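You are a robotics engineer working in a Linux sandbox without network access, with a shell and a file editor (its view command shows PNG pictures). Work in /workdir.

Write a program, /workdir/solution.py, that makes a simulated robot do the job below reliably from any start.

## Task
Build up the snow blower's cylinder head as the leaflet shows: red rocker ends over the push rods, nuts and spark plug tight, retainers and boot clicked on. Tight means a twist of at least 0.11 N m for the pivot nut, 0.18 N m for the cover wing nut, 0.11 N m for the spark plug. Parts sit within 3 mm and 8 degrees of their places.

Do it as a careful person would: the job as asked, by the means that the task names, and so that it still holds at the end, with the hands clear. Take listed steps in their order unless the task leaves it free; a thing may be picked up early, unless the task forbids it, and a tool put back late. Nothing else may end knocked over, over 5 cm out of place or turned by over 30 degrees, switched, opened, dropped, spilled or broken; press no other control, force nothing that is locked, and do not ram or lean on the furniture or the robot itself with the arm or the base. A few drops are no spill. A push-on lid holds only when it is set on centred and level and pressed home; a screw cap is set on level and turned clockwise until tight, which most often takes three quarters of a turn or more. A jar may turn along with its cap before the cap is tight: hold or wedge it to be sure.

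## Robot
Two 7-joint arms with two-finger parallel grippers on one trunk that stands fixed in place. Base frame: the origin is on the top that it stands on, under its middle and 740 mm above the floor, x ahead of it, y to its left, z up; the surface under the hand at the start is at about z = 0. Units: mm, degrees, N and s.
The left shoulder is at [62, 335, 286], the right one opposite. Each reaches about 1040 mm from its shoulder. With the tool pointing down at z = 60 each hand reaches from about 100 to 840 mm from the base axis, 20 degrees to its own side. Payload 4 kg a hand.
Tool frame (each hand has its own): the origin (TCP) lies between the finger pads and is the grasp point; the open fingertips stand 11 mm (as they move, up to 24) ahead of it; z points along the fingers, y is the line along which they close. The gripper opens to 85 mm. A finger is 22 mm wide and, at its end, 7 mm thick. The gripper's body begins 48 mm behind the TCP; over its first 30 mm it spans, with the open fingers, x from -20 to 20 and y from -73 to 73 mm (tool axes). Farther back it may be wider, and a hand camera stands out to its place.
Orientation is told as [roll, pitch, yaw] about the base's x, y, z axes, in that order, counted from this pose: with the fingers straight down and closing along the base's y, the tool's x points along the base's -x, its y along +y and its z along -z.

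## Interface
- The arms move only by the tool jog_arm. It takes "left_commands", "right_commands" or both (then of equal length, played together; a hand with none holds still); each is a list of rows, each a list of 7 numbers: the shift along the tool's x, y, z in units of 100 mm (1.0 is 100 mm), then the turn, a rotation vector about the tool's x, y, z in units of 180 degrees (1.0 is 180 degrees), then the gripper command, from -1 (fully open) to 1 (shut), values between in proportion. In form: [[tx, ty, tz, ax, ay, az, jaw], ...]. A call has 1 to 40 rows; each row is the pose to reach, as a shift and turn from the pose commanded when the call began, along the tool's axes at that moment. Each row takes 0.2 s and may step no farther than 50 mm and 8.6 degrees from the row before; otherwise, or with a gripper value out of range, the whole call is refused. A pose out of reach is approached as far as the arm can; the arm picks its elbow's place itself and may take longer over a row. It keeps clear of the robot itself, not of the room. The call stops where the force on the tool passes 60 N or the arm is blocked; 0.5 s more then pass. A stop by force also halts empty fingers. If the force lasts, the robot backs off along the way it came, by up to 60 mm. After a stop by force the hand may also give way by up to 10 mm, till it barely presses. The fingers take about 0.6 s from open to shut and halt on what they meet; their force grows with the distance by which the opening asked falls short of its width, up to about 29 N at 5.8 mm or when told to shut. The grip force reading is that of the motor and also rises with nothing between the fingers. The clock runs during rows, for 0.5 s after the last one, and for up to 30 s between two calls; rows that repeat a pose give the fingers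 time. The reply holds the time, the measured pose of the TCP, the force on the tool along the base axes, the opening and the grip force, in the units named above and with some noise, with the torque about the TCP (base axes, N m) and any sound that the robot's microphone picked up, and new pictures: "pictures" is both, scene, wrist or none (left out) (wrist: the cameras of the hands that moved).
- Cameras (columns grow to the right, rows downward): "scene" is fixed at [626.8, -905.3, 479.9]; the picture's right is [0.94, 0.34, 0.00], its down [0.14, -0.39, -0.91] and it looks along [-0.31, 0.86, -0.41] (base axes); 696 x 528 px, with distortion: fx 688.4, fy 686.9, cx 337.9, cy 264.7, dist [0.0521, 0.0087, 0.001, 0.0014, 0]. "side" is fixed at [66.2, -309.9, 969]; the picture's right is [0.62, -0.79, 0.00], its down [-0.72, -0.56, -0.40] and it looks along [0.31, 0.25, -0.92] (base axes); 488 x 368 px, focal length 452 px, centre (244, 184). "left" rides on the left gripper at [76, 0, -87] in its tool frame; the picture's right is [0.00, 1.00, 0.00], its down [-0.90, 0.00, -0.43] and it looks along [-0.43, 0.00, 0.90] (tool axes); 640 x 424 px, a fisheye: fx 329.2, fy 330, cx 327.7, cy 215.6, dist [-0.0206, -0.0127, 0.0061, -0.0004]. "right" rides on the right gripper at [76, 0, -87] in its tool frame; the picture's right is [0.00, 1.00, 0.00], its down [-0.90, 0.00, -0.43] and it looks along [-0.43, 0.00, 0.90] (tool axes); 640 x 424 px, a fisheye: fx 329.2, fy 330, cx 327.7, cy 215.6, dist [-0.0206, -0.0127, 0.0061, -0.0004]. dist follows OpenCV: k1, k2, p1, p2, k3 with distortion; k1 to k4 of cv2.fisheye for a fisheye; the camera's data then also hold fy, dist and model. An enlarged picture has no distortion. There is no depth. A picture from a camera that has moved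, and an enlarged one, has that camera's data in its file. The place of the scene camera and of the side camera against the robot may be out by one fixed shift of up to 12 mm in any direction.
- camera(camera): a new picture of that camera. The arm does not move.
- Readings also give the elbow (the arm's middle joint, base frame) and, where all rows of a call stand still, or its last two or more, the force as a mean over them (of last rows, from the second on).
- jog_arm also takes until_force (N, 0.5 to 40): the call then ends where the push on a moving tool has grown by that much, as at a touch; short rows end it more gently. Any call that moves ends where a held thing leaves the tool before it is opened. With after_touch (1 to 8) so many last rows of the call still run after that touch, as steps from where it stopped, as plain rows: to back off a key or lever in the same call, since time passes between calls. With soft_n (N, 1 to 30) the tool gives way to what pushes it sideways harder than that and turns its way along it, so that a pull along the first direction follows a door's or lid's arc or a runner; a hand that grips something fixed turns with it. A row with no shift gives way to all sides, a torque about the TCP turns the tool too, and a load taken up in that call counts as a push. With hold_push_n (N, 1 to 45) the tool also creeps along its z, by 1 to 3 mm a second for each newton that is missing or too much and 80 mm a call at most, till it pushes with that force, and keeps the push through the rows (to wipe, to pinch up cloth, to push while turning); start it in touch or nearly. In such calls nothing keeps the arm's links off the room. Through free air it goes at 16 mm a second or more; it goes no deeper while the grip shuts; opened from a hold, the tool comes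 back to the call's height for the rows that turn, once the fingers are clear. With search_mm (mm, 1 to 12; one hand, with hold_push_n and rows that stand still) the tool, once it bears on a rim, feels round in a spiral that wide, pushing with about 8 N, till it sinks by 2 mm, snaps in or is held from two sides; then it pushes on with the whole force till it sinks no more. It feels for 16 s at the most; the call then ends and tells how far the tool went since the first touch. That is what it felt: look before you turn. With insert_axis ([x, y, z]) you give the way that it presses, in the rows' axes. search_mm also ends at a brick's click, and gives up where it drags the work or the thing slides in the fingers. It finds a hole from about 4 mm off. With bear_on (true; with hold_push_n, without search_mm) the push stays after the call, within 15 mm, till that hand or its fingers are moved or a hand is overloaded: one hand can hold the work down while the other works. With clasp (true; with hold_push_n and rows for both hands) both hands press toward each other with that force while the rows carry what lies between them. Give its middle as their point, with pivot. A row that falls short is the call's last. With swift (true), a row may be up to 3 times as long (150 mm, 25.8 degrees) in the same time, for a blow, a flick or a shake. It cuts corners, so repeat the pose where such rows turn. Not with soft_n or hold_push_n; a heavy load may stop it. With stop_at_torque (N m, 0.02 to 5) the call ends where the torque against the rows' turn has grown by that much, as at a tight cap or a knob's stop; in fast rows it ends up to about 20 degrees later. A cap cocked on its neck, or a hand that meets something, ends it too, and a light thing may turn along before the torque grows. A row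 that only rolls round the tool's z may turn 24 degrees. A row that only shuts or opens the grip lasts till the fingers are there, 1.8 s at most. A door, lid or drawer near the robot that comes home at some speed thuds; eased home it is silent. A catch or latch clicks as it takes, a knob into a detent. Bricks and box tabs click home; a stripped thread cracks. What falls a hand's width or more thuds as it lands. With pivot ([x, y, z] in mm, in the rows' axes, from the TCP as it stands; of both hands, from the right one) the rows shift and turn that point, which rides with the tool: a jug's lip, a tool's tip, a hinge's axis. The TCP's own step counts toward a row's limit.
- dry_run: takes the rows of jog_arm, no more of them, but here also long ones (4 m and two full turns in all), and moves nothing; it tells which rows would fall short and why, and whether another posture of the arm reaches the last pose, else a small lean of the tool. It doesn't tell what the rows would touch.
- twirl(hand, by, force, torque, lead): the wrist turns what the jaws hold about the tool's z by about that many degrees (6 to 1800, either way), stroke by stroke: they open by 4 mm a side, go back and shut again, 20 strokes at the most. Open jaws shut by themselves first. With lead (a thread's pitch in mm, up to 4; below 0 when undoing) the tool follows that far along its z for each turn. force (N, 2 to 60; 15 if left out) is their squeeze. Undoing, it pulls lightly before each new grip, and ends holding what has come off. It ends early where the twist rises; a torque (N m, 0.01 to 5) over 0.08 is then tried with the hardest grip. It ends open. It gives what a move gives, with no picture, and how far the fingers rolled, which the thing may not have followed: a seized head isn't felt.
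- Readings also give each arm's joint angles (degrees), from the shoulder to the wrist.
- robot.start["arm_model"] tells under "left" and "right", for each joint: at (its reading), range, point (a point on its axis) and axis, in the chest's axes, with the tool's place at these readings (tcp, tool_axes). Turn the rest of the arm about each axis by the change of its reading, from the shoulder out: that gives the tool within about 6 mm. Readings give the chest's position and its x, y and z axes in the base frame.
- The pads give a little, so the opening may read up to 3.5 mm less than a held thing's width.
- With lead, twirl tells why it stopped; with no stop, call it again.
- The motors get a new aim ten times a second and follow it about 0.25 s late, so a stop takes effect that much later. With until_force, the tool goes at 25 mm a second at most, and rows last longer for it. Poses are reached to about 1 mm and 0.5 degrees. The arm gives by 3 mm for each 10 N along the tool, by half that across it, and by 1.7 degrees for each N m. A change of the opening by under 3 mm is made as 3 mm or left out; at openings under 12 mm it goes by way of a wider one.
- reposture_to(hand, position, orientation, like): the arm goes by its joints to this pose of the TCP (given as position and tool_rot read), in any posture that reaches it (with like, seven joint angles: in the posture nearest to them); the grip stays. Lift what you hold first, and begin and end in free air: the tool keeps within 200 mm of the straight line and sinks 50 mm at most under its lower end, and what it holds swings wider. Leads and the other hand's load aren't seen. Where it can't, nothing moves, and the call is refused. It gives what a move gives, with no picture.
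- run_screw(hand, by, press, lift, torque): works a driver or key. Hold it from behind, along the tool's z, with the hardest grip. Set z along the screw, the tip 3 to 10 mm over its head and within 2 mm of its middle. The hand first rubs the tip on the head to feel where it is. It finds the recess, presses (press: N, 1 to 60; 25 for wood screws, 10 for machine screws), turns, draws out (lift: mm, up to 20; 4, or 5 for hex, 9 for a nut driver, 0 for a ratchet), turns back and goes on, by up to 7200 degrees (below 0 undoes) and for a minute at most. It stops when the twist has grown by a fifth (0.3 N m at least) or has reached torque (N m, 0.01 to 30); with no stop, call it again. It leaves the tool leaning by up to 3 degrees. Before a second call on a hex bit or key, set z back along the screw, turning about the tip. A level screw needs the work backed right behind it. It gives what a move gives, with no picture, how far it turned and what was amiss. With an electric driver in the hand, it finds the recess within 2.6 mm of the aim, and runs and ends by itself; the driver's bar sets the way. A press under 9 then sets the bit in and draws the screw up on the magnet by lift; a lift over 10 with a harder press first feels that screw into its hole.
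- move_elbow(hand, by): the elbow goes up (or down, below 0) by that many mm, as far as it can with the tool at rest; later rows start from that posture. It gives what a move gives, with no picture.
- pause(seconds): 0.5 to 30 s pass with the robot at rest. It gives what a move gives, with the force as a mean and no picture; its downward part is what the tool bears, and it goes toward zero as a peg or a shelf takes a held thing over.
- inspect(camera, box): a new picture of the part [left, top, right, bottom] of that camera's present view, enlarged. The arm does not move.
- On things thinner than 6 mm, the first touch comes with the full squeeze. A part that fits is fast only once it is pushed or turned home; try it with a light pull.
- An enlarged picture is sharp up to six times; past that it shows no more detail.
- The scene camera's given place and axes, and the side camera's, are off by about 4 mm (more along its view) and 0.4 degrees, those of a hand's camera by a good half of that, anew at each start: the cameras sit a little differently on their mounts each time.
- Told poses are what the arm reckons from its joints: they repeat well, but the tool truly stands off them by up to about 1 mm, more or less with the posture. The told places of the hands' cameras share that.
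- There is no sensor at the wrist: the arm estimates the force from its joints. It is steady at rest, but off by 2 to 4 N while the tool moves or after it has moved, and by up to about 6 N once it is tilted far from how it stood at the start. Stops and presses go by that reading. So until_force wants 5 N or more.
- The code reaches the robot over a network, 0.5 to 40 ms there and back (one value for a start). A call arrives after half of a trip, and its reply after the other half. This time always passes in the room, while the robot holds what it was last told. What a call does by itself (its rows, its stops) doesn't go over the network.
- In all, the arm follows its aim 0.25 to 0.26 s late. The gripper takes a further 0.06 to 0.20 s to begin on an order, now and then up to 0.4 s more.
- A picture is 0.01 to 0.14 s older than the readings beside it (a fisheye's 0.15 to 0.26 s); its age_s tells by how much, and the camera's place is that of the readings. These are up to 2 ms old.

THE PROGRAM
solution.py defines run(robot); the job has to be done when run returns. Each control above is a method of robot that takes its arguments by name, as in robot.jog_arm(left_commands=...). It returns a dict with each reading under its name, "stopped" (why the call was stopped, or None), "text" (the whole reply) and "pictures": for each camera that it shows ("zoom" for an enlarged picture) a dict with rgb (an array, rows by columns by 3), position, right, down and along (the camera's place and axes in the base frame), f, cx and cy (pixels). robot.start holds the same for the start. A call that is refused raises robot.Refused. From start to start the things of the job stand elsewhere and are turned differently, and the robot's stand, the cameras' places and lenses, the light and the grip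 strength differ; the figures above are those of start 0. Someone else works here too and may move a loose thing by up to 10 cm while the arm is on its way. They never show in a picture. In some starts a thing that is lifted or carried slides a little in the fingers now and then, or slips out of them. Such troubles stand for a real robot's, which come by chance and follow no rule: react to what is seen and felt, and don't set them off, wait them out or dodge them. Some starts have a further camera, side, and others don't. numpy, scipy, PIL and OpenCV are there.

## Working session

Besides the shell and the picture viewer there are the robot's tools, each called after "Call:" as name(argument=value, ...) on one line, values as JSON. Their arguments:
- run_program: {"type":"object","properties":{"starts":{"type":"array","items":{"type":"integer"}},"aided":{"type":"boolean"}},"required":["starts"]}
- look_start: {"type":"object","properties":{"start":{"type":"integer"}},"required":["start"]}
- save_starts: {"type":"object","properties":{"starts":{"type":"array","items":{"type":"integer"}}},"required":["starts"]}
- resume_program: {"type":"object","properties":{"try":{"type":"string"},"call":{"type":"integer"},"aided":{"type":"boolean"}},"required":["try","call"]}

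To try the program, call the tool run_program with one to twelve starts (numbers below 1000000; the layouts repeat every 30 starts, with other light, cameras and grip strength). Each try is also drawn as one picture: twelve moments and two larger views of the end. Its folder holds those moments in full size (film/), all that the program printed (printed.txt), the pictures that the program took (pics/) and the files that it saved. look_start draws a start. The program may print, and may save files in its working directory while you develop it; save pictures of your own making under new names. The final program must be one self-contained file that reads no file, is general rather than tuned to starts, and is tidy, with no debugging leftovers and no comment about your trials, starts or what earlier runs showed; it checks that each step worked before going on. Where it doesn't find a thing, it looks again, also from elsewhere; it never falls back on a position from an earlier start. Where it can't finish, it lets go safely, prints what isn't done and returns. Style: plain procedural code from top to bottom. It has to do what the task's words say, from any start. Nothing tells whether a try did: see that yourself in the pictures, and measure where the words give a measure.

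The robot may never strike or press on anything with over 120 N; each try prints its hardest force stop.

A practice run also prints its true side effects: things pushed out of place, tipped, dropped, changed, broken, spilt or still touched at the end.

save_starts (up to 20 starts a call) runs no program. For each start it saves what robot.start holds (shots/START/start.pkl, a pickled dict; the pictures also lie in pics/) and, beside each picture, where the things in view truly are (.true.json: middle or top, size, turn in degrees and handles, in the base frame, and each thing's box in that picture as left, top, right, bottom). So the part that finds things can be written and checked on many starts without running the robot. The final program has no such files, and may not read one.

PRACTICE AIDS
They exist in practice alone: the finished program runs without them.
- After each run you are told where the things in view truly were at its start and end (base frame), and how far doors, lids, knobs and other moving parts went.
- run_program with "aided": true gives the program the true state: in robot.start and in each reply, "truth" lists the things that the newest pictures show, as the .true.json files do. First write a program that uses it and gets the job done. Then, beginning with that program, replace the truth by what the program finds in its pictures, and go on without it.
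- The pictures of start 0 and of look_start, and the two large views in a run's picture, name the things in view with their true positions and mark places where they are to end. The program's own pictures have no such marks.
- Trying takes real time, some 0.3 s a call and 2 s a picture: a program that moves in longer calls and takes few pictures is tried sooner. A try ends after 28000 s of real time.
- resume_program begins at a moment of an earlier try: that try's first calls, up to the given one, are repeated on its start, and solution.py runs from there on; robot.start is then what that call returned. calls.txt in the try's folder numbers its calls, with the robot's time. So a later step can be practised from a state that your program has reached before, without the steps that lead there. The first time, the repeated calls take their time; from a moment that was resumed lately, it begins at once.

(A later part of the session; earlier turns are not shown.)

```bash
cd /workdir; cat src/55_finding.py src/57_survey.py
```

```text
# --------------------------------------------------------------------------------------
# Finding parts by their colours and silhouettes
# --------------------------------------------------------------------------------------

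WOODEN = ("small board", "large board")


def soft_step(x):
    return 0.5 + 0.5 * np.tanh(x)


def balanced(view, gain):
    """Brightness, redness and yellowness of each pixel once the camera's colour cast is taken out."""
    red, green, blue = np.log(view["smooth"] * np.float32(gain) + 3).transpose(2, 0, 1)
    return np.exp(green), 100 * (red - green), 100 * (green - blue)


def colour_maps(view):
    """How well each pixel goes with each colour of the parts, from 0 to 1."""
    if "maps" not in view:
        light, redness, yellowness = balanced(view, state["gain"][view["hand"]])
        grey = soft_step((31 - redness - yellowness) / 9)
        gold = soft_step((yellowness - 0.5 * redness - 50) / 8) * soft_step((light - 40) / 12) * soft_step((60 - redness) / 8)
        orange = soft_step((redness - 0.6 * yellowness - 19) / 4) * soft_step((light * np.exp(redness / 100) - 70) / 15)
        foreign = np.maximum(grey, np.maximum(gold, orange))
        view["maps"] = {"dark": np.maximum(grey * soft_step((125 - light) / 35), 0.7 * soft_step((24 - light) / 6)),
                        "steel": (0.5 + 0.5 * grey * np.tanh((light - 50) / 20)) * (1 - gold),
                        "white": np.sqrt(grey) * soft_step((light - 110) / 30), "gold": gold, "orange": orange,
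                        "red": orange * soft_step((redness - yellowness - 45) / 15), "grey": grey,
                        "board": np.maximum(soft_step((redness - 25) / 3) * (1 - orange), 0.5 * orange),
                        "foreign": foreign, "wood": 1 - foreign}
    return view["maps"]


def paint(canvas, points, value):
    if len(points) > 2:
        cv2.fillConvexPoly(canvas, cv2.convexHull(np.int32(np.clip(points, -3e4, 3e4) * 8 + 0.5)), value, shift=3)


def silhouette(view, solids, T, canvas=None):
    canvas = np.zeros(view["rgb"].shape[:2], np.uint8) if canvas is None else canvas
    for body in solids:
        points = apply(T, body["corners"])
        if apply(inv(view["pose"]), points)[:, 2].min() < 20:
            points = apply(T, np.linspace(body["edges"][:, 0], body["edges"][:, 1], 30).reshape(-1, 3))
            points = points[apply(inv(view["pose"]), points)[:, 2] > 20]
        paint(canvas, pixels(view, points), 1)
    return canvas


def unclaimed(view, but=()):
    """The pixels that neither the fingers nor any known thing account for."""
    canvas = silhouette(view, finger_solids(view["gap"], view["gap"]), view["tool"])
    for name, thing in things.items():
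        if name not in but and name not in WOODEN:
            silhouette(view, SHAPES[thing["kind"]]["solids"], thing["pose"], canvas)
    return 1 - cv2.dilate(canvas, np.ones((5, 5), np.uint8)).astype(np.float32)


def sampled(picture, view, points):
    return cv2.remap(picture, pixels(view, points).astype(np.float32), None, cv2.INTER_LINEAR)


def level_grid(centre, radius, step, height=0.0):
    steps = np.arange(-radius, radius + 1, float(step))
    return np.dstack([*np.meshgrid(centre[0] + steps, centre[1] + steps), np.full((len(steps),) * 2, float(height))])


def find_sites(views, masks, centre, radius, colour="foreign", heights=(5, 17)):
    """Places round the centre where something unknown lies, as (middle, half width)."""
    ground = level_grid(centre, radius, 2)
    found = np.zeros(ground.shape[:2], bool)
    for height in heights:
        seen = sum(sampled(mask, view, ground + Z * height) for view, mask in zip(views, masks))
        coloured = sum(sampled(colour_maps(view)[colour] * mask, view, ground + Z * height) for view, mask in zip(views, masks))
        found |= coloured > 0.55 * seen + 0.15
    on_leaflet = apply(inv(things["leaflet"]["pose"]), ground)
    found &= (on_leaflet[..., 1] < -6) | (np.abs(on_leaflet[..., 0]) > 240)
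    found = cv2.morphologyEx(found.astype(np.uint8), cv2.MORPH_CLOSE, np.ones((3, 3), np.uint8))
    stats = cv2.connectedComponentsWithStats(found)[2][1:]
    return [(ground[y, x] + (w - 1, h - 1, 12), float(max(w, h)))
            for x, y, w, h, area in sorted(stats, key=lambda row: -row[4]) if area >= 22 and max(w, h) < 110]


def attitudes(kind):
    """The ways in which a part of this kind may be turned."""
    ups, yaw_step, yaw_span = RESTS[kind]
    round_part = kind in ("spring", "retainer", "nut", "rod", "boot", "plug")
    return np.array([turn(Z * yaw) @ turn_between(unit(up), Z) for up in ups
                     for yaw in range(0, 1 if round_part and abs(up[2]) > 0.99 else yaw_span, yaw_step)])


def leaning(tilts, azimuths=(0,)):
    return [turn(Z * azimuth) @ turn(Y * tilt) @ Z for tilt in tilts for azimuth in (azimuths if tilt % 180 else (0,))]


RESTS = {"spring": (leaning((0, 30, 60, 90)), 20, 360), "retainer": (leaning((0, 25, 45, 65, 90)), 20, 360),
         "nut": (leaning((0, 30, 60, 90)), 20, 360), "rod": (leaning((0, 78, 90)), 6, 360),
         "boot": (leaning((0, 70, 90, 110, 180)), 12, 360), "plug": (leaning((0, 64, 77, 90, 103, 116)), 10, 360),
         "rocker": ([turn(Y * roll) @ turn(X * pitch) @ Z for roll in (0, 90, 180, 270) for pitch in (-16, 0, 16)]
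                    + leaning((35,), (0, 180)), 10, 360),
         "wing nut": (leaning((0, 25, 50, 80, 110, 145, 180), range(0, 180, 45)), 20, 360),
         "cover": (leaning((0,)), 6, 180)}


def silhouette_search(kind, site, views, masks, levels=(0, 6, 12)):
    """The poses at the site at which the part's silhouette goes best with the views, with their scores."""
    form, turns, (middle, extent) = SHAPES[kind], attitudes(kind), site
    scale = max(1.2, form["radius"] / 18)
    half, spread = int(form["radius"] / scale) + 4, max(8.0, extent - form["radius"] / 2)
    colours = sorted({body["colour"] for body in form["solids"]})
    lifts = -(form["corners"] @ turns[:, 2].T).min(axis=0)
    steps = np.arange(-spread, spread + 0.1, max(scale, spread / 14))
    grid = np.stack(np.meshgrid(steps, steps, np.array(levels, float)), axis=-1).reshape(-1, 3)
    places = middle * (1, 1, 0) + grid + lifts[:, None, None] * Z
    centre = places.mean(axis=(0, 1))
    total = np.zeros(places.shape[:2])
    for view, mask in zip(views, masks):
        sight = unit(centre - eye_of(view))
        axes = turn_between(Z, sight)[:, :2]
        distance = norm(centre - eye_of(view))

        def flattened(points):
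            return points @ axes / scale / (1 + points @ sight / distance)[..., None]

        offsets = flattened(places - centre)
        wide = int(np.abs(offsets).max()) + 1
        lattice = np.arange(-wide - half, wide + half + 1) * scale
        plane = centre + np.dstack(np.meshgrid(lattice, lattice)) @ axes.T
        crop = np.stack([sampled((2 * colour_maps(view)[colour] - 1) * mask, view, plane) for colour in colours + ["wood"]])
        patches = np.lib.stride_tricks.sliding_window_view(crop, (len(crop), 2 * half + 1, 2 * half + 1))
        templates = np.zeros((len(turns), *patches.shape[-3:]), np.float32)
        for template, R in zip(templates, turns):
            labels = np.zeros(template.shape[1:], np.uint8)
            for body in sorted(form["solids"], key=lambda body: -body["middle"] @ R.T @ sight):
                paint(labels, 0.94 * flattened(body["corners"] @ R.T) + half, 1 + colours.index(body["colour"]))
            template[:-1] = (labels == np.arange(1, len(crop))[:, None, None]) * (0.6 / np.count_nonzero(labels))
            rim = (cv2.dilate(labels, np.ones((5, 5), np.uint8)) > 0) & (labels == 0)
            template[-1] = rim * (0.4 / rim.sum())
        scores = templates.reshape(len(turns), -1) @ patches.reshape((2 * wide + 1) ** 2, -1).T
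        total += np.take_along_axis(scores, (np.round(offsets) + wide).astype(int) @ (1, 2 * wide + 1), axis=1) / len(views)
    return [(total[i].max(), pose(turns[i], places[i, total[i].argmax()])) for i in np.argsort(-total.max(axis=1))]


def silhouette_match(kind, T, views, masks):
    """How well the colours in and round the part's silhouette go with it, from -1 to 1."""
    sums, weights = np.zeros(2), np.zeros(2)
    for view, mask in zip(views, masks):
        maps = colour_maps(view)
        solids = sorted(SHAPES[kind]["solids"], key=lambda body: -norm(apply(T, body["middle"]) - eye_of(view)))
        labels = np.zeros(mask.shape, np.uint8)
        for i, body in enumerate(solids):
            paint(labels, pixels(view, apply(T, body["corners"])), i + 1)
        per_mm = view["f"] / norm(T[:3, 3] - eye_of(view))
        rim = (cv2.dilate(labels, np.ones((int(3 * per_mm) * 2 + 1,) * 2, np.uint8)) > 0) & (labels == 0)
        for part, region, colour in [(0, labels == i + 1, body["colour"]) for i, body in enumerate(solids)] + [(1, rim, "wood")]:
            sums[part] += (2 * maps[colour][region] - 1) @ mask[region] / per_mm ** 2
            weights[part] += (0.15 + 0.85 * mask[region]).sum() / per_mm ** 2
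    return float(sums / (weights + 5) @ (0.6, 0.4))


def same_attitude(kind, A, B):
    if kind in ("rocker", "wing nut", "cover"):
        twins = (B,) if kind == "rocker" else (B, B @ upright(0, 0, 0, 180))
        return min(norm(step_between(A, twin)[3:]) for twin in twins) < 24
    apart = angle(A[:3, 2], B[:3, 2])
    return (apart if kind in ("boot", "plug") else min(apart, 180 - apart)) < 24


def bulky(but=()):
    return [(SHAPES[thing["kind"]]["solids"], thing["pose"]) for name, thing in things.items()
            if name not in but and thing["kind"] in ("head", "cover", "trunk", "leaflet")]


def lowest(kind, T):
    return float(apply(T, SHAPES[kind]["corners"])[:, 2].min())


def laid_flat(kind, T):
    """The nearest pose in which the part rests flat on the bench or a board, if there is one close by."""
    up = T[2, :3]
    rests = {"rocker": (Z, X, -X), "plug": (Z,), "wing nut": (Z, -Z), "cover": (Z,)}.get(kind, (Z, -Z, unit(up * (1, 1, 0))))
    rest = max(rests, key=lambda rest: rest @ up)
    if angle(rest, up) > 16:
        return None
    flat = pose(T[:3, :3] @ turn_between(rest, up), T[:3, 3])
    level = min((0, 11.8), key=lambda level: abs(level - lowest(kind, flat)))
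    return shifted(flat, Z * (level - lowest(kind, flat))) if abs(level - lowest(kind, flat)) < 6.5 else None


def fitted(kind, T, views, masks, covers):
    """The pose refined on the edges, and how sure it is that the part lies there, from about 0 to 1."""
    form = SHAPES[kind]
    per_mm = min(view["f"] / norm(T[:3, 3] - eye_of(view)) for view in views)
    reaches = [max(3, int(mm * per_mm)) for mm in ((12, 6, 3, 2) if kind == "cover" else (4, 2, 0.8))]
    poses = [(0, refine(form, T, views, firmness_of((4, 4, 4, 12, 12, 12)), reaches, covers))]
    for flat in filter(lambda flat: flat is not None, (laid_flat(kind, T), laid_flat(kind, poses[0][1]))):
        poses.append((0.05, refine(form, flat, views, firmness_of((4, 4, 0.4, 0.1, 0.1, 12)), reaches, covers)))
    return max([(0.5 * silhouette_match(kind, T, views, masks) + 0.6 * edge_match(form, T, views, covers, max(1.0, 0.25 * per_mm))
                 + bonus + 0.05 * min(0.0, lowest(kind, T) + 1.5), T) for bonus, T in poses], key=lambda fit: fit[0])


def showing(point, views, masks, share=0.5):
    """The views in which nothing known hides the point, and their masks."""
    clear = [i for i, (view, mask) in enumerate(zip(views, masks)) if sampled(mask, view, point + PROBES[None]).mean() > share]
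    return [views[i] for i in clear], [masks[i] for i in clear]


def identify(site, kinds, views, masks, but=(), tries=4):
    """For each likely kind, the best fit at the site as (sureness, kind, pose)."""
    views, masks = showing(site[0], views, masks)
    ranked = {kind: silhouette_search(kind, site, views, masks) for kind in kinds
              if views and SHAPES[kind]["radius"] < 2.3 * site[1] + 8}
    least = max([0.1] + [poses[0][0] - 0.25 for poses in ranked.values()])
    results = []
    for kind, poses in ranked.items():
        starts = []
        for score, T in poses:
            if score > least and len(starts) < tries and not any(same_attitude(kind, T, start) for start in starts):
                starts.append(T)
        starts += [T for score, T in poses if score > least and T[2, 2] > 0.999 and not any(T is start for start in starts)][:1]
        if kind == "plug":
            starts = [T @ upright(0, 0, 0, spin) for T in starts[:2] for spin in (0, 20, 40)]
        if kind == "boot":
            starts += [T @ FLIP for T in starts]
        fits = [fitted(kind, T, views, masks, bulky(but)) for T in starts]
        if fits:
            sureness, T = max(fits, key=lambda fit: fit[0])
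            results.append((sureness, kind, T))
    return sorted(results, key=lambda result: -result[0])


# --------------------------------------------------------------------------------------
# Locating the head, the boards and the leaflet
# --------------------------------------------------------------------------------------

BENCH_COLOUR, DECK_COLOUR = np.array([177.0, 150.0, 110.6]), np.array([155.0, 155.0, 155.0])


def colour_gain(views, grid, colour):
    """The factors that give the surface under this grid its known colour."""
    seen = np.concatenate([sampled(view["smooth"], view, grid).reshape(-1, 3) for view in views])
    return colour / np.median(seen[(seen.max(axis=1) < 245) & (seen.max(axis=1) > 5)], axis=0)


def find_rectangle(views, colour, size, grid, allowed, yaws=range(0, 180, 3)):
    """The pose on the grid at which a rectangle of this colour stands out best from what is round it."""
    masks = [unclaimed(view, [name for name in things if things[name]["kind"] not in ("trunk", "arm base")]) for view in views]
    seen = sum(sampled(mask, view, grid) for view, mask in zip(views, masks))
    picture = sum(sampled((2 * colour_maps(view)[colour] - 1) * mask, view, grid) for view, mask in zip(views, masks))
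    picture /= np.maximum(seen, 1)
    step = grid[0, 1, 0] - grid[0, 0, 0]
    offsets = level_grid((0, 0), step * int((norm(size) / 2 + 25) / step), step)
    best = (-np.inf, None)
    for yaw in yaws:
        beyond = (np.abs(offsets @ turn(Z * yaw))[..., :2] - np.array(size) / 2).max(axis=2)
        within, round_it = (beyond < 0) & (beyond > -35), (beyond > 0) & (beyond < 18)
        kernel = np.float32(within / within.sum() - round_it / round_it.sum())
        scores = np.where(allowed, cv2.filter2D(picture, -1, kernel, borderType=cv2.BORDER_CONSTANT), -np.inf)
        if scores.max() > best[0]:
            best = (scores.max(), upright(*grid.reshape(-1, 3)[scores.argmax(), :2], 0, yaw))
    return best[1]


def fit_level(kind, starts, views, covers=(), reaches=(14, 8, 4, 3)):
    """The best fit of a thing that stands on the bench, from these starting poses, as (edge match, pose)."""
    poses = [levelled(refine(SHAPES[kind], T, views, firmness_of((12, 12, 0.03, 0.01, 0.01, 6)), reaches, covers))
             for T in starts]
    return max([(edge_match(SHAPES[kind], T, views, covers), T) for T in poses], key=lambda fit: fit[0])


def head_guesses(views, colour, centre, radius):
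    grid = level_grid(centre, radius + 130, 4, DECK)
    T = find_rectangle(views, colour, (168, 118), grid, np.linalg.norm(grid[..., :2] - centre[:2], axis=2) < radius)
    return [T, T @ upright(0, 0, 0, 180)]


def find_head(views, centre, radius):
    return fit_level("head", head_guesses(views, "grey", centre, radius), views)


def find_furnishings(views):
    """Locates the head, the boards to its left and right and the leaflet behind them. Tells whether all were seen."""
    state["gain"] = {views[0]["hand"]: colour_gain(views, level_grid((330, -120), 230, 8), BENCH_COLOUR)}
    head_match, head = find_head(views, np.array([330.0, -170.0, 0]), 330)
    grid = level_grid(head[:3, 3], 540, 4, 12)
    away = grid - head[:3, 3]
    beside = (np.linalg.norm(away, axis=2) > 150) & (np.linalg.norm(away, axis=2) < 390)
    boards = [find_rectangle(views, "board", size, grid, beside & (side * away @ unit([-0.4, 1, 0]) > 110))
              for size, side in (((200, 170), 1), ((220, 170), -1))]
    row = np.degrees(np.arctan2(*(boards[1] - boards[0])[1::-1, 3]))
    matches = [head_match]
    for name, T in zip(WOODEN, boards):
        match, T = fit_level(name, [T @ upright(0, 0, 0, 90 * round(wrap(row - yaw_of(T)) / 90))], views,
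                             [(SHAPES["head"]["solids"], head)])
        things[name] = {"kind": name, "pose": T}
        matches.append(match)
    things["head"] = {"kind": "head", "pose": head}
    state["bench"] = bench = upright(*things["small board"]["pose"][:2, 3], 0, yaw_of(things["small board"]["pose"]))
    grid = level_grid(apply(bench, (380, 190, 0)), 400, 4)
    T = find_rectangle(views, "foreign", (430, 40), grid, np.abs(apply(inv(bench), grid)[..., :2] - (380, 175)).max(axis=2) < 70,
                       yaw_of(bench) + np.arange(-20, 21, 2))
    match, T = fit_level("leaflet", [T @ pose(None, (x, -20, 0)) for x in (-20, 0, 20)], views)
    things["leaflet"] = {"kind": "leaflet", "pose": T}
    log("furnishings", np.round(matches + [match], 2))
    return min(matches) > 0.2


def move_head(T):
    for thing in things.values():
        if "seat" in thing:
            thing["pose"] = T @ inv(things["head"]["pose"]) @ thing["pose"]
    things["head"]["pose"] = T


def on_head(T):
    return inv(things["head"]["pose"]) @ T


def fit_head(guesses, views, covers=()):
    """The best fit of the head near these guesses, as (edge match, pose). The parts on it hide some of it."""
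    fitted_parts = [(SHAPES[thing["kind"]]["solids"], on_head(thing["pose"])) for thing in things.values() if "seat" in thing]
    starts = [shifted(T, (x, y, 0)) for T in guesses for x in (0, -8, 8) for y in (0, -8, 8)]
    return max([fit_level("head", [T], views, [*covers, *[(solids, T @ P) for solids, P in fitted_parts]], (16, 12, 6, 3))
                for T in starts], key=lambda fit: fit[0])


def find_head_again(hand):
    """Looks for the head round where it stood: from several sides, or from where the hand is if that holds a part."""
    head = things["head"]["pose"]
    target = head[:3, 3] + 50 * Z
    views = [snap(hand, target, 220)] if state["held"][hand] else look_at(hand, target, 220, 400, 3, list(things))
    if views:
        match, T = fit_head([head, *head_guesses(views, "foreign", head[:3, 3], 130)], views)
        log("head again", round(match, 2), step_between(head, T), fit=("head", T, views, ()))
        if match > 0.25:
            move_head(T)
            state["lost"].pop("head", None)


def calibrate_on_head(hand):
    """Finds the colour cast and the mounting error of this hand's camera from views of the head."""
    activate(hand)
    state["gain"].setdefault(hand, state["gain"]["right"])
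    for _ in range(3):
        middle = things["head"]["pose"][:3, 3]
        views = look_at(hand, middle + 60 * Z, 115, 280, 4, ["head"])
        if not views:
            return
        before, state["gain"][hand] = state["gain"][hand], colour_gain(views, level_grid(middle, 45, 3, DECK), DECK_COLOUR)
        match, T = find_head(views, middle, 110)
        if match > 0.25 and norm(T[:3, 3] - middle) < 30:
            T = calibrate(hand, T, views)
            log("calibrated", hand, len(views), round(match, 2), state["mount"][hand], step_between(things["head"]["pose"], T), fit=("head", T, [aligned(view) for view in views], ()))
            return move_head(T)
        state["gain"][hand] = before
        find_head_again(hand)
    raise Trouble("the cylinder head was not found again from close by")


def survey_bench():
    """Finds the furnishings from high over the bench and sets up both hand cameras."""
    for x, aside, z in ((330, 0, 490), (280, 70, 520), (370, 120, 500)):
        lookout = pose(turn(Z * 215) @ turn(Y * -6) @ DOWN, (x, min(-250, tool_pose("left")[1, 3] - 300) - aside, z))
        follow("right", sweep("right", tool_pose("right"), lookout) + [lookout] * 2)
        if find_furnishings([snap("right", np.array([*p, 0.0]), 420) for p in ((230, 50), (380, -190), (500, -420))]):
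            break
    else:
        raise Trouble("the cylinder head and the parts boards were not found")
    park("right")
    behind = apply(inv(state["bench"]), tool_pose("left")[:3, 3])[1]
    glide("left", shifted(tool_pose("left"), -state["bench"][:3, 1] * max(0, behind - 120)))
    for hand in HANDS:
        calibrate_on_head(hand)


# --------------------------------------------------------------------------------------
# Keeping track of the loose parts
# --------------------------------------------------------------------------------------

COUNTS = {"spring": 2, "retainer": 2, "rod": 2, "rocker": 2, "nut": 2, "plug": 1, "cover": 1, "wing nut": 1, "boot": 1}
SURE = 0.58     # from this sureness on, a fit is taken to be a part


def loose_parts(kinds=tuple(COUNTS)):
    return [name for name, thing in things.items() if thing["kind"] in kinds and "seat" not in thing]


def missing_kinds():
    kinds = [thing["kind"] for thing in things.values()]
    return [kind for kind in COUNTS if kinds.count(kind) < COUNTS[kind]]


def add_part(kind, T):
    """Notes a part that was missing, unless it would lie in another one."""
    if kind not in missing_kinds() or any(norm(things[name]["pose"][:3, 3] - T[:3, 3]) < 9 for name in loose_parts()):
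        return False
    name = next(name for name in (kind + " 1", kind + " 2") if name not in things)
    things[name] = {"kind": kind, "pose": T @ FLIP if kind == "retainer" and T[2, 2] < 0 else T, "failed": []}
    if kind not in missing_kinds():
        state["lost"].pop(kind, None)
    log("found", name, T[:3, 3], T[:3, 2])
    return True


def forget(name, last_seen):
    log("forget", name, last_seen)
    state["lost"][things.pop(name)["kind"]] = last_seen * (1, 1, 0)


def forget_vanished(views):
    for name in loose_parts():
        kind, T = things[name]["kind"], things[name]["pose"]
        clear, masks = showing(T[:3, 3], views, [unclaimed(view, [name]) for view in views], 0.99)
        if clear and kind != "rod" and fitted(kind, T, clear, masks, bulky([name]))[0] < 0.42:
            forget(name, T[:3, 3])


def note_rods_in_holders(views):
    for x in (-80, 80) if "rod" in missing_kinds() else ():
        T = things["small board"]["pose"] @ pose(None, (x, 60, 45))
        covers = bulky() + [(SHAPES["small board"]["solids"], things["small board"]["pose"])]
        T = refine(SHAPES["rod"], T, views, firmness_of((1.5, 1.5, 0.4, 1, 1, 1)), (5, 3), covers)
        log("rod in holder", round(edge_match(SHAPES["rod"], T, views, covers), 2))
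        if edge_match(SHAPES["rod"], T, views, covers) > 0.35:
            add_part("rod", T)


def note_parts(views, centre, radius):
    """Brings what is known about the loose parts round the centre up to date."""
    forget_vanished(views)
    note_rods_in_holders(views)
    masks = [unclaimed(view) for view in views]
    for middle, extent in find_sites(views, masks, centre, radius + 40, "orange", (45,)) if "cover" in missing_kinds() else ():
        for sureness, kind, T in identify((middle + 30 * Z, extent), ["cover"], views, masks):
            if sureness > SURE - 0.08:
                add_part(kind, T)
    tried = []
    while True:
        masks = [unclaimed(view) for view in views]
        fits = []
        for site in find_sites(views, masks, centre, radius):
            if site[1] < 70 and not any(norm(site[0] - middle) < 2.5 and abs(site[1] - extent) < 2.5 for middle, extent in tried):
                kinds = [kind for kind in missing_kinds() if kind != "cover"]
                found = [(sureness + 0.25 * min(1, SHAPES[kind]["radius"] / site[1]), kind, T)
                         for sureness, kind, T in identify(site, kinds, views, masks, tries=2) if sureness > SURE]
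                log("site", site[0][:2], site[1], [(round(fit[0], 2), fit[1]) for fit in found])
                if found:
                    fits.append(max(found, key=lambda fit: fit[0]))
                else:
                    tried.append(site)
        if not [add_part(kind, T) for _, kind, T in sorted(fits, key=lambda fit: -fit[0])].count(True):
            return


def search_round(hand, centre, radius, count=2):
    """Looks for parts round the centre, from other sides than before."""
    earlier = state.setdefault("searched from", {}).setdefault((*np.round(centre[:2] / 60), radius), [])
    views = look_at(hand, centre + 10 * Z, radius + 25, 150 + 1.5 * radius, count, loose_parts(["cover"]), earlier)
    earlier += [eye_of(view) for view in views]
    for board in WOODEN:
        if views and norm(things[board]["pose"][:3, 3] - centre) < 120:
            match, T = fit_level(board, [things[board]["pose"]], views, bulky())
            log("board", round(match, 2), step_between(things[board]["pose"], T), fit=(board, T, views, bulky()))
            if match > 0.3:
                things[board]["pose"] = T
    if views:
        note_parts(views, centre, radius)


def hand_for(point):
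    """The hand that has the best view of the point, the one at work if it will do."""
    def sides(hand):
        return sum(reach_margin(hand, rolled(hand, point + 110 * Z + 45 * turn(Z * yaw) @ X, -Z, 0)) > 6
                   for yaw in range(0, 360, 45))

    hand = state["hand"]
    return hand if sides(hand) >= min(6, sides(other(hand))) else other(hand)


def search_for(kinds):
    """Looks over the bench, ever wider and with both hands, until no part of these kinds is missing."""
    zones = [(things[name]["pose"][:3, 3], 190) for name in (*WOODEN, "head")]
    outskirts = [(apply(state["bench"], (x, y, 0)), 190) for x, y in ((240, -200), (520, -170), (0, -200), (650, 30),
                                                                      (-170, 30), (40, 170))]
    clues = [(state["lost"][kind], 130) for kind in kinds if kind in state["lost"]]
    for hand, places in (("right", clues + zones + clues + zones[:2]), ("left", clues + zones[::2]), ("right", outskirts + zones)):
        for centre, radius in places:
            if not set(kinds) & set(missing_kinds()):
                return
            activate(hand_for(centre) if radius < 190 else hand)
            search_round(state["hand"], centre, radius)
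```

```bash
cd /workdir; sed -n 1,100p src/30_arms.py; cat src/60_planning.py
```

```text
# --------------------------------------------------------------------------------------
# What is known during a run
# --------------------------------------------------------------------------------------

HANDS = ("left", "right")
OPEN = 85.3
DOWN = np.diag([-1.0, 1.0, -1.0])    # the tool's axes with the fingers straight down
state = {}      # the robot, its latest reading, each hand's commanded opening, the bench's axes
things = {}     # name -> {"kind", "pose"} for everything that has been located


class Trouble(Exception):
    """A step did not work as planned."""


def control(name, **arguments):
    reply = getattr(state["robot"], name)(**arguments)
    if "right_position" in reply:
        state["reading"] = reply
    heard = " ".join(line for line in reply["text"].split("\n") if line.startswith("heard"))
    state["clicked"] |= "snap" in heard or "click" in heard
    return reply


def tool_pose(hand):
    reading = state["reading"]
    R = Rotation.from_euler("xyz", reading[hand + "_tool_rot"], degrees=True).as_matrix()
    return pose(R @ DOWN, reading[hand + "_position"])


def finger_gap(hand):
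    return state["reading"][hand + "_finger_gap"]


def tool_force(hand):
    return np.array(state["reading"][hand + "_contact_force"], float)


def other(hand):
    return HANDS[hand == "left"]


# --------------------------------------------------------------------------------------
# Reach and clearance
# --------------------------------------------------------------------------------------

UPPER_ARM, FOREARM, WRIST = 421.0, 314.5, 309.5
FOLDED = 247        # the nearest that the wrist comes to the shoulder
BACK_WALL = 265     # the bench's post and back wall stand this far behind the row of parts boards


def shoulder(hand):
    return np.array([60.0, 330.0 if hand == "left" else -330.0, 286.0])


def arm_line(hand, position, axis):
    """Elbow and wrist for a TCP position and tool axis, with the elbow as high as it goes."""
    wrist = position - WRIST * axis
    span = np.clip(norm(wrist - shoulder(hand)), 120, UPPER_ARM + FOREARM - 1)
    out = unit(wrist - shoulder(hand))
    along = (span ** 2 + UPPER_ARM ** 2 - FOREARM ** 2) / (2 * span)
    return shoulder(hand) + along * out + np.sqrt(UPPER_ARM ** 2 - along ** 2) * unit(Z - out * out[2]), wrist


def forearm(hand, position, axis):
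    """The forearm's direction, taken to lean outward a little even where it hangs straight down."""
    elbow, wrist = arm_line(hand, position, axis)
    along, outward = unit(wrist - elbow), unit((wrist - shoulder(hand)) * [1, 1, 0])
    return unit(along + outward * max(0, 0.5 - along @ outward))


def rolled(hand, position, axis, roll):
    """The tool pose at which the last joint stands at about this angle."""
    y = unit(np.cross(axis, forearm(hand, position, axis)))
    R = np.column_stack([np.cross(y, axis), y, axis])
    return pose(R @ turn(-Z * roll), position)


def roll_of(hand, T):
    R = rolled(hand, T[:3, 3], T[:3, 2], 0)[:3, :3].T @ T[:3, :3]
    return -yaw_of(R)


def reach_margin(hand, T):
    """Roughly how many degrees the arm stays inside its limits at this tool pose."""
    out = T[:3, 3] - WRIST * T[:3, 2] - shoulder(hand)
    bend = angle(forearm(hand, T[:3, 3], T[:3, 2]), T[:3, 2])
    return min((norm(out) - FOLDED) / 2, (718 - norm(out)) / 2, (norm(out[:2]) - 90) / 3, 114 - bend, bend - 15,
               163 - abs(roll_of(hand, T)))


def joint_chain(hand, joints):
    """The tool's pose at these joint angles, and for each joint its axis and a point on it."""
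    model = state["arm model"][hand]
    T, axes, points = pose(None, state["reading"]["chest position"]), [], []
    for joint, at, axis, point in zip(joints, model["at"], model["axis"], model["point"]):
        axes.append(T[:3, :3] @ axis)
        points.append(apply(T, point))


# --------------------------------------------------------------------------------------
# Planning a move: a grasp, and where the part goes with it (to its seat, or down again on the bench)
# --------------------------------------------------------------------------------------

ROUND = ("spring", "retainer", "rod", "nut", "plug", "boot")
REVERSIBLE = ("spring", "rod")

# Where the pads may bear: the closing axis (None: any across z), the width, the two ends of the
# line of contact, and whether the part can be fitted in that grip.
GRIPS = {
    "spring": [(None, 20, -10 * Z, 10 * Z, True), (Z, 22, -8 * X, 8 * X, False), (Z, 22, -8 * Y, 8 * Y, False)],
    "retainer": [(None, 22, -3.5 * Z, 3.5 * Z, True), (Z, 8, -9 * X, 9 * X, False), (Z, 8, -9 * Y, 9 * Y, False)],
    "rod": [(None, 6, 12 * Z, 31 * Z, True), (None, 6, -12 * Z, -31 * Z, True)],
    "rocker": [(X, 12, (0, 19, -2.5), (0, 35, -2.5), True), (X, 10, (0, -19, -3.5), (0, -35, -4.5), True),
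               (X, 13.7, (0, -11, -1), (0, 11, -1), False), (Z, 11, (0, -11, -1), (0, 11, -1), False),
               (Y, 72, (-4.5, 0, -4.2), (4.5, 0, -4.2), False)],
    "nut": [(None, 16.6, -6 * Z, 6 * Z, True), (Z, 13, -7 * X, 7 * X, False), (Z, 13, -7 * Y, 7 * Y, False)],
    "plug": [(None, 12, -3 * Z, 20 * Z, True), (Z, 59.6, -2.4 * X, 2.4 * X, False), (Z, 59.6, -2.4 * Y, 2.4 * Y, False)],
    "cover": [(None, 29.6, 28 * Z, 39 * Z, True)],
    "wing nut": [(Y, 16, -8.5 * Z, 0.5 * Z, True), (X, 37.4, 1 * Z, 8 * Z, True),
                 (Y, 4, (15, 0, -1), (15, 0, 8), False), (Y, 4, (-15, 0, -1), (-15, 0, 8), False)],
    "boot": [(None, 20, -8 * Z, 16 * Z, True)],
}
LEAN = {"retainer": 35, "nut": 24, "spring": 14, "rocker": 20, "wing nut": 10}   # a part rights itself from this lean
FIT_TILT = {"rod": 50}     # how far the tool may stand off the part's axis while the part is fitted
PAD_PLACES = np.array([(across, depth) for across in (0, -4, 4, -8, 8) for depth in (-6, -3, -1.5, 0, 1.5, 3, 5, 8)])
KNOWN_GRASPS = {}


def closing_axes(axis, P):
    """The directions in the part's frame along which the fingers might close."""
    if axis is not None:
        return [axis, -axis]
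    level = np.cross(P[2, :3], Z)
    level = unit(level) if norm(level) > 0.15 else X
    return [turn(Z * azimuth) @ level for azimuth in range(0, 360, 15)]


def grasps(kind, P):
    """Grasps of a part at the pose P, the firmest first. Their pose is the tool's, in the part's frame."""
    key = (kind, *P[2].round(3))
    if key not in KNOWN_GRASPS:
        KNOWN_GRASPS[key] = sorted(list_grasps(kind, P), key=lambda grasp: -grasp["merit"])
    return KNOWN_GRASPS[key]


def list_grasps(kind, P):
    found = []
    for axis, width, one_end, other_end, fits in GRIPS[kind]:
        line = np.linspace(one_end, other_end, 21)
        tips = np.array([(x, y * (width / 2 + 13), fingertip(width)) for x in (-11, 11) for y in (-1, 1)])
        for y in closing_axes(axis, P):
            if abs(y @ P[2, :3]) > 0.72:
                continue
            down = -Z if abs(y[2]) < 0.5 else unit(y * (y @ P[2, :3]) - P[2, :3])
            for swing in np.arange(-180, 180, 7.5):
                z = turn(y * swing) @ down
                tilt = angle(z, -P[2, :3])
                if tilt > 57:
                    continue
                R = np.column_stack([np.cross(y, z), y, z])
                middles = np.c_[PAD_PLACES[:, 0], 0 * PAD_PLACES[:, 0], fingertip(width) - PAD_PLACES[:, 1]]
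                on_pad = middles[:, None] + (line - line[10]) @ R
                covered = ((np.abs(on_pad[..., 0]) < 10.5) & (on_pad[..., 2] < fingertip(width) - 0.8)).mean(axis=1)
                length = covered * norm(line[-1] - line[0])
                origins = line[10] - middles @ R.T
                low = apply(P, origins)[:, 2] + (tips @ R.T @ P[2, :3]).min()
                family = (width, *line[10], *np.round(R, 2).ravel())
                for i in np.flatnonzero((length > 3.9) & (low > 0.9)):
                    merit = (min(length[i], 11) * 0.5 + 2 * covered[i] - 0.2 * abs(PAD_PLACES[i, 0]) - (tilt / 30) ** 2
                             - 4 * abs(y @ P[2, :3]) - 0.05 * abs(PAD_PLACES[i, 1] - 3))
                    found.append({"pose": pose(R, origins[i]), "width": width, "fits": fits, "merit": merit,
                                  "family": family, "off axis": angle(z, -Z)})
    return found


def access(hand, T, width, cloud, sideways=True, spare=(12, 7)):
    """How the hand gets to the pose T from above: the room there, the fingers' opening and the poses on the way down."""
    near = cloud[np.linalg.norm(cloud - T[:3, 3], axis=1) < 125]
    room, opening = max([(min(finger_clearance(T, width, opening, near), 4) + 0.1 * (opening - width), opening)
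                         for opening in np.minimum(OPEN, np.add(width, spare)).tolist()])
    room -= 0.1 * (opening - width)
    if room < 0.8 or palm_clearance(T, cloud) < 6:
        return None
    for back in (0, 50, 110) if sideways and T[2, 2] > -0.98 else (0,):
        raised = shifted(T, Z * 12)
        turn_up = shifted(raised, -T[:3, 2] * back)
        way = straight(T, raised, 6) + straight(raised, turn_up, 17)
        way += straight(turn_up, shifted(turn_up, Z * max(20, CRUISE - turn_up[2, 3])), 20)
        if all(finger_clearance(A, width, opening, cloud) > min(room - 0.3, 3) and palm_clearance(A, cloud) > 6
               and reach_margin(hand, A) > -2 for A in way):
            return {"room": room, "opening": opening,
                    "way": [shifted(turn_up, Z * max(0, 33 - back)), raised, T]}
    return None


def within_reach(hand, T):
    if reach_margin(hand, T) < 3 or arm_clearance(hand, T) < 0:
        return False
    joints = best_posture(hand, T)
    return elbow_room(hand, joints) > 65 and (joints[5] < 28 or abs(joints[6]) < 160)


def awkwardness(hand, T):
    """How near the arm comes to its limits at this pose; 0 at best."""
    heading = np.degrees(np.arctan2(*(T[:3, 3] - WRIST * T[:3, 2] - shoulder(hand))[1::-1]))
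    return abs(roll_of(hand, T)) / 150 + max(0, 20 - reach_margin(hand, T)) / 12 + max(0, abs(heading) - 100) / 25


def seat_for(hand, name, grasp, seats):
    """The best way to bring the part to one of its seats in this grasp."""
    kind = things[name]["kind"]
    flip = FLIP if kind in REVERSIBLE and grasp["pose"][2, 2] > 0 else np.eye(4)
    if not grasp["fits"] or angle((flip @ grasp["pose"])[:3, 2], -Z) > FIT_TILT.get(kind, 0) + 0.5:
        return None
    cloud = obstacles([name], seats[0][:3, 3], 260)
    options = []
    for seat in seats:
        T = seat @ flip @ grasp["pose"]
        if within_reach(hand, T) and finger_clearance(T, grasp["width"], grasp["width"] + 7, cloud) > 0.8:
            options.append((min(finger_clearance(T, grasp["width"], grasp["width"] + 12, cloud), 5)
                            - 1.6 * awkwardness(hand, T), seat @ flip, T))
    for _, seat, T in sorted(options, key=lambda option: -option[0]):
        entry = access(hand, T, grasp["width"], cloud, sideways=False)
        if entry:
            return {**entry, "pose": seat, "seated": True}
    return None


def openness(name, points):
    """For places on the bench: the height of the surface, the room round them, and how good they are for this part."""
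    cloud = obstacles([name])
    level, room = np.zeros(len(points)), cKDTree(cloud[cloud[:, 2] > 14, :2]).query(points[:, :2])[0]
    for board in WOODEN:
        size = SHAPES[board]["corners"][:, :2].max(axis=0)
        beyond = (np.abs(apply(inv(things[board]["pose"]), points)[:, :2]) - size).max(axis=1)
        level[beyond < 0] = 11.8
        room = np.minimum(room, np.where(beyond < 0, -2.2 * beyond, beyond + 5))
    low_parts = [thing["pose"][:2, 3] for other_name, thing in things.items() if other_name != name]
    room = np.minimum(room, cKDTree(low_parts).query(points[:, :2])[0] - 10)
    tall = cKDTree(cloud[cloud[:, 2] > 85, :2]).query(points[:, :2])[0]
    return level, room, np.minimum(room, 65) + np.minimum(tall, 170) / 4


def free_spots(name):
    """Open, level places on the bench or the boards where the part can be set down, the best first."""
    grid = apply(state["bench"], [(x, y, 0) for x in range(-130, 620, 20) for y in range(-190, 130, 20)])
    grid[:, 2], room, merit = openness(name, grid)
    spots = []
    for i in np.argsort(np.linalg.norm(grid - things[name]["pose"][:3, 3], axis=1) / 15 - merit):
        if room[i] > max(34, SHAPES[things[name]["kind"]]["radius"] + 8) and all(norm(grid[i] - spot) > 70 for spot in spots):
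            spots.append(grid[i])
    return spots[:7]


def rests_for(kind, grasp, moves):
    """Poses over the origin in which the part can be let go from this grasp, each with the pose it then settles in.

    Each of the moves that are to follow, bar the last, can turn the part by a quarter."""
    z = grasp["pose"][:3, 2]
    ups = [Z, -Z] if kind in REVERSIBLE or moves > 2 and kind not in ("plug", "cover") else [Z]
    if moves > 1 or kind == "rod":
        ups += {"rocker": [X, -X], "wing nut": [Y, -Y], "cover": []}.get(kind, [unit(-z * (1, 1, 0))] if abs(z[2]) < 0.99 else [])
    rests = []
    for up in ups:
        if kind == "rod" and abs(up[2]) > 0.5 or angle(up, -z) > 57 + LEAN.get(kind, 0):
            continue
        lean = min(LEAN.get(kind, 0) if abs(up[2]) > 0.5 else 10, max(0, angle(up, -z) - 30)) * (kind in LEAN)
        held, settled = [pose(turn_between(u, Z)) for u in (turn(unit(np.cross(up, -z)) * lean) @ up, up)]
        held, settled = [shifted(P, -Z * lowest(kind, P)) for P in (held, settled)]
        low = apply(held @ grasp["pose"], finger_hull(grasp["width"], grasp["width"] + 7)["corners"])[:, 2].min()
        if 1.3 - low < (5 if kind == "rocker" else 2.5 if kind in LEAN else 0.3) and angle(up, -z) - lean < 57.5:
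            rests.append((shifted(held, Z * max(0, 1.3 - low)), settled))
    return rests


def rest_for(hand, name, grasp, seats, moves, memo):
    """A way to set the part down from this grasp, so that this many more moves bring it to its seat."""
    kind, G = things[name]["kind"], grasp["pose"]
    for held, settled in rests_for(kind, grasp, moves):
        for number, (spot, cloud) in enumerate(memo["spots"]):
            places = [upright(*spot, yaw) for yaw in range(0, 360, 20)]
            places = [place for place in places if within_reach(hand, place @ held @ G)]
            for place in sorted(places, key=lambda place: awkwardness(hand, place @ held @ G)):
                P = place @ settled
                key = (number, moves, *np.round(P[:3, 2] * 2), *np.round(P[:3, 1] * 2 * (kind not in ROUND)))
                entry = memo.get(key, True) and memo["tries"] > 0 and access(hand, place @ held @ G, grasp["width"], cloud)
                if entry and key not in memo:
                    memo[key] = any(move_by(either, name, P, seats, moves, memo, 1) for either in (hand, other(hand)))
                    memo["tries"] -= not memo[key]
                if entry and memo[key]:
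                    return {**entry, "pose": place @ held, "settled": P, "seated": False}
    return None


def move_by(hand, name, P, seats, moves, memo, choices=6):
    """The first of this many moves that bring the part from the pose P to its seat."""
    kind = things[name]["kind"]
    cloud = obstacles([name], P[:3, 3])
    own = SHAPES[kind]["cloud"]
    best, tried = {"merit": -np.inf}, {}
    for grasp in grasps(kind, P):
        G, width = grasp["pose"], grasp["width"]
        if grasp["merit"] + 3.3 < best["merit"] or choices == 0:
            break
        off_axis = min(grasp["off axis"], 180 - grasp["off axis"]) if kind in REVERSIBLE else grasp["off axis"]
        if moves == 1 and (not grasp["fits"] or off_axis > FIT_TILT.get(kind, 0) + 0.5) or tried.get(grasp["family"], 0) > 3:
            continue
        if moves > 1 and not rests_for(kind, grasp, moves - 1) or among(P @ G, things[name]["failed"], 12, 20):
            continue
        if grasp["family"] not in tried:
            tried[grasp["family"]] = 0 if within_reach(hand, P @ G) and palm_clearance(P @ G, cloud) > 0 else 9
        merit = grasp["merit"] - awkwardness(hand, P @ G)
        pick = tried[grasp["family"]] < 9 and merit + 3.3 > best["merit"] and access(hand, P @ G, width, cloud)
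        if not pick or hull_distance(finger_hull(pick["opening"], pick["opening"]), apply(inv(G), own)) < 1.5:
            continue
        merit += min(pick["room"], 3.5)
        if merit <= best["merit"]:
            continue
        place = seat_for(hand, name, grasp, seats) if moves == 1 else rest_for(hand, name, grasp, seats, moves - 1, memo)
        tried[grasp["family"]] += 1
        if place:
            choices -= 1
            best = max(best, {"hand": hand, "grasp": grasp, "pick": pick, "place": place, "moves": moves,
                              "merit": merit - awkwardness(hand, place["way"][-1])}, key=lambda move: move["merit"])
    return best if "hand" in best else None


def plan_move(name, seats, hands):
    memo = {"spots": [(spot, obstacles([name], spot)) for spot in free_spots(name)]}
    for moves in (1, 2, 3, 4):
        for hand in hands:
            memo["tries"] = 25
            plan = move_by(hand, name, things[name]["pose"], seats, moves, memo)
            if plan:
                return plan
    return None


# --------------------------------------------------------------------------------------
# Planning a push, for a part that lies where no grasp will do
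# --------------------------------------------------------------------------------------

PUSH_GAP = 6


def push_ends(name):
    """The shifts along the bench that are free and take the part to a more open place, the best first."""
    T, kind = things[name]["pose"], things[name]["kind"]
    points = apply(T, SHAPES[kind]["cloud"][::3])
    bodies = [(body, inv(thing["pose"])) for other_name, thing in things.items() for body in SHAPES[thing["kind"]]["solids"]
              if other_name != name and norm(thing["pose"][:3, 3] - T[:3, 3]) < SHAPES[thing["kind"]]["radius"] + 110]
    shifts = []
    for heading in range(0, 360, 15):
        for length in range(10, 71, 10):
            shift = length * turn(Z * heading) @ X
            if any(inside(body, apply(to_body, points + shift), 2.5).any() for body, to_body in bodies):
                break
            shifts += [shift] * (length > 10)
    merit = openness(name, T[:3, 3] + np.array([0 * X, *shifts]))[2]
    return [shifts[i] for i in np.argsort(-merit[1:]) if merit[1 + i] > merit[0] + 3]


def push_start(name, R, direction, height):
    """The tool pose with the fingertips at this height just behind the part, if it stands that high."""
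    points = apply(things[name]["pose"], SHAPES[things[name]["kind"]]["cloud"])
    if points[:, 2].max() < height + 4.5 or points[:, 2].min() > height:
        return None
    hull = finger_hull(PUSH_GAP, PUSH_GAP)
    corners = hull["corners"] @ R.T
    nose = corners[corners[:, 2] < corners[:, 2].min() + 4].mean(axis=0)
    T = pose(R, (points[points[:, 2] > height + 2].mean(axis=0) - nose) * (1, 1, 0) + Z * (height - corners[:, 2].min()))
    while hull_distance(hull, apply(inv(T), points)) < 3:
        T = shifted(T, -1.5 * direction)
    return T


def plan_push(name, hands):
    """A push with the fingertips, as the hand, its way to the start and its pose at the end."""
    middle = things[name]["pose"][:3, 3]
    others, everything = obstacles([name], middle), obstacles((), middle)
    turns = [turn(Z * yaw) @ turn(Y * tilt) @ turn(Z * spin) @ DOWN for tilt in (0, 25, 45)
             for yaw in range(0, 360, 30 if tilt else 15) for spin in ((0, 90, 180, 270) if tilt else (0,))]
    stances = [(hand, R, awkwardness(hand, T) + angle(R[:, 2], -Z) / 25) for hand in hands for R in turns
               for T in [pose(R, middle - R[:, 2] * 20)] if within_reach(hand, T) and palm_clearance(T, others) > -12]
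    for shift in push_ends(name):
        direction = unit(shift)
        for hand, R, _ in sorted(stances, key=lambda stance: stance[2] - 3 * min(0, stance[1][:, 2] @ direction)):
            square = max(abs(R[:, 0] @ direction), abs(R[:, 1] @ direction), R[:, 2] @ direction + 0.3) > 0.9
            for start in [push_start(name, R, direction, height) for height in (2.5, 14.3)] if square else ():
                if start is None or not within_reach(hand, start) or among(start, things[name]["failed"], 12, 20):
                    continue
                end = shifted(start, shift + 3 * direction)
                entry = (within_reach(hand, end) and access(hand, start, PUSH_GAP, everything, spare=(0,))
                         and all(room_round(T, PUSH_GAP, 0, others) > 1.2 and palm_clearance(T, others) > 6
                                 for T in straight(start, end, 8))
                         and access(hand, end, PUSH_GAP, others, spare=(0,)))
                if entry:
                    return hand, access(hand, start, PUSH_GAP, everything, spare=(0,))["way"], end
    return None
```

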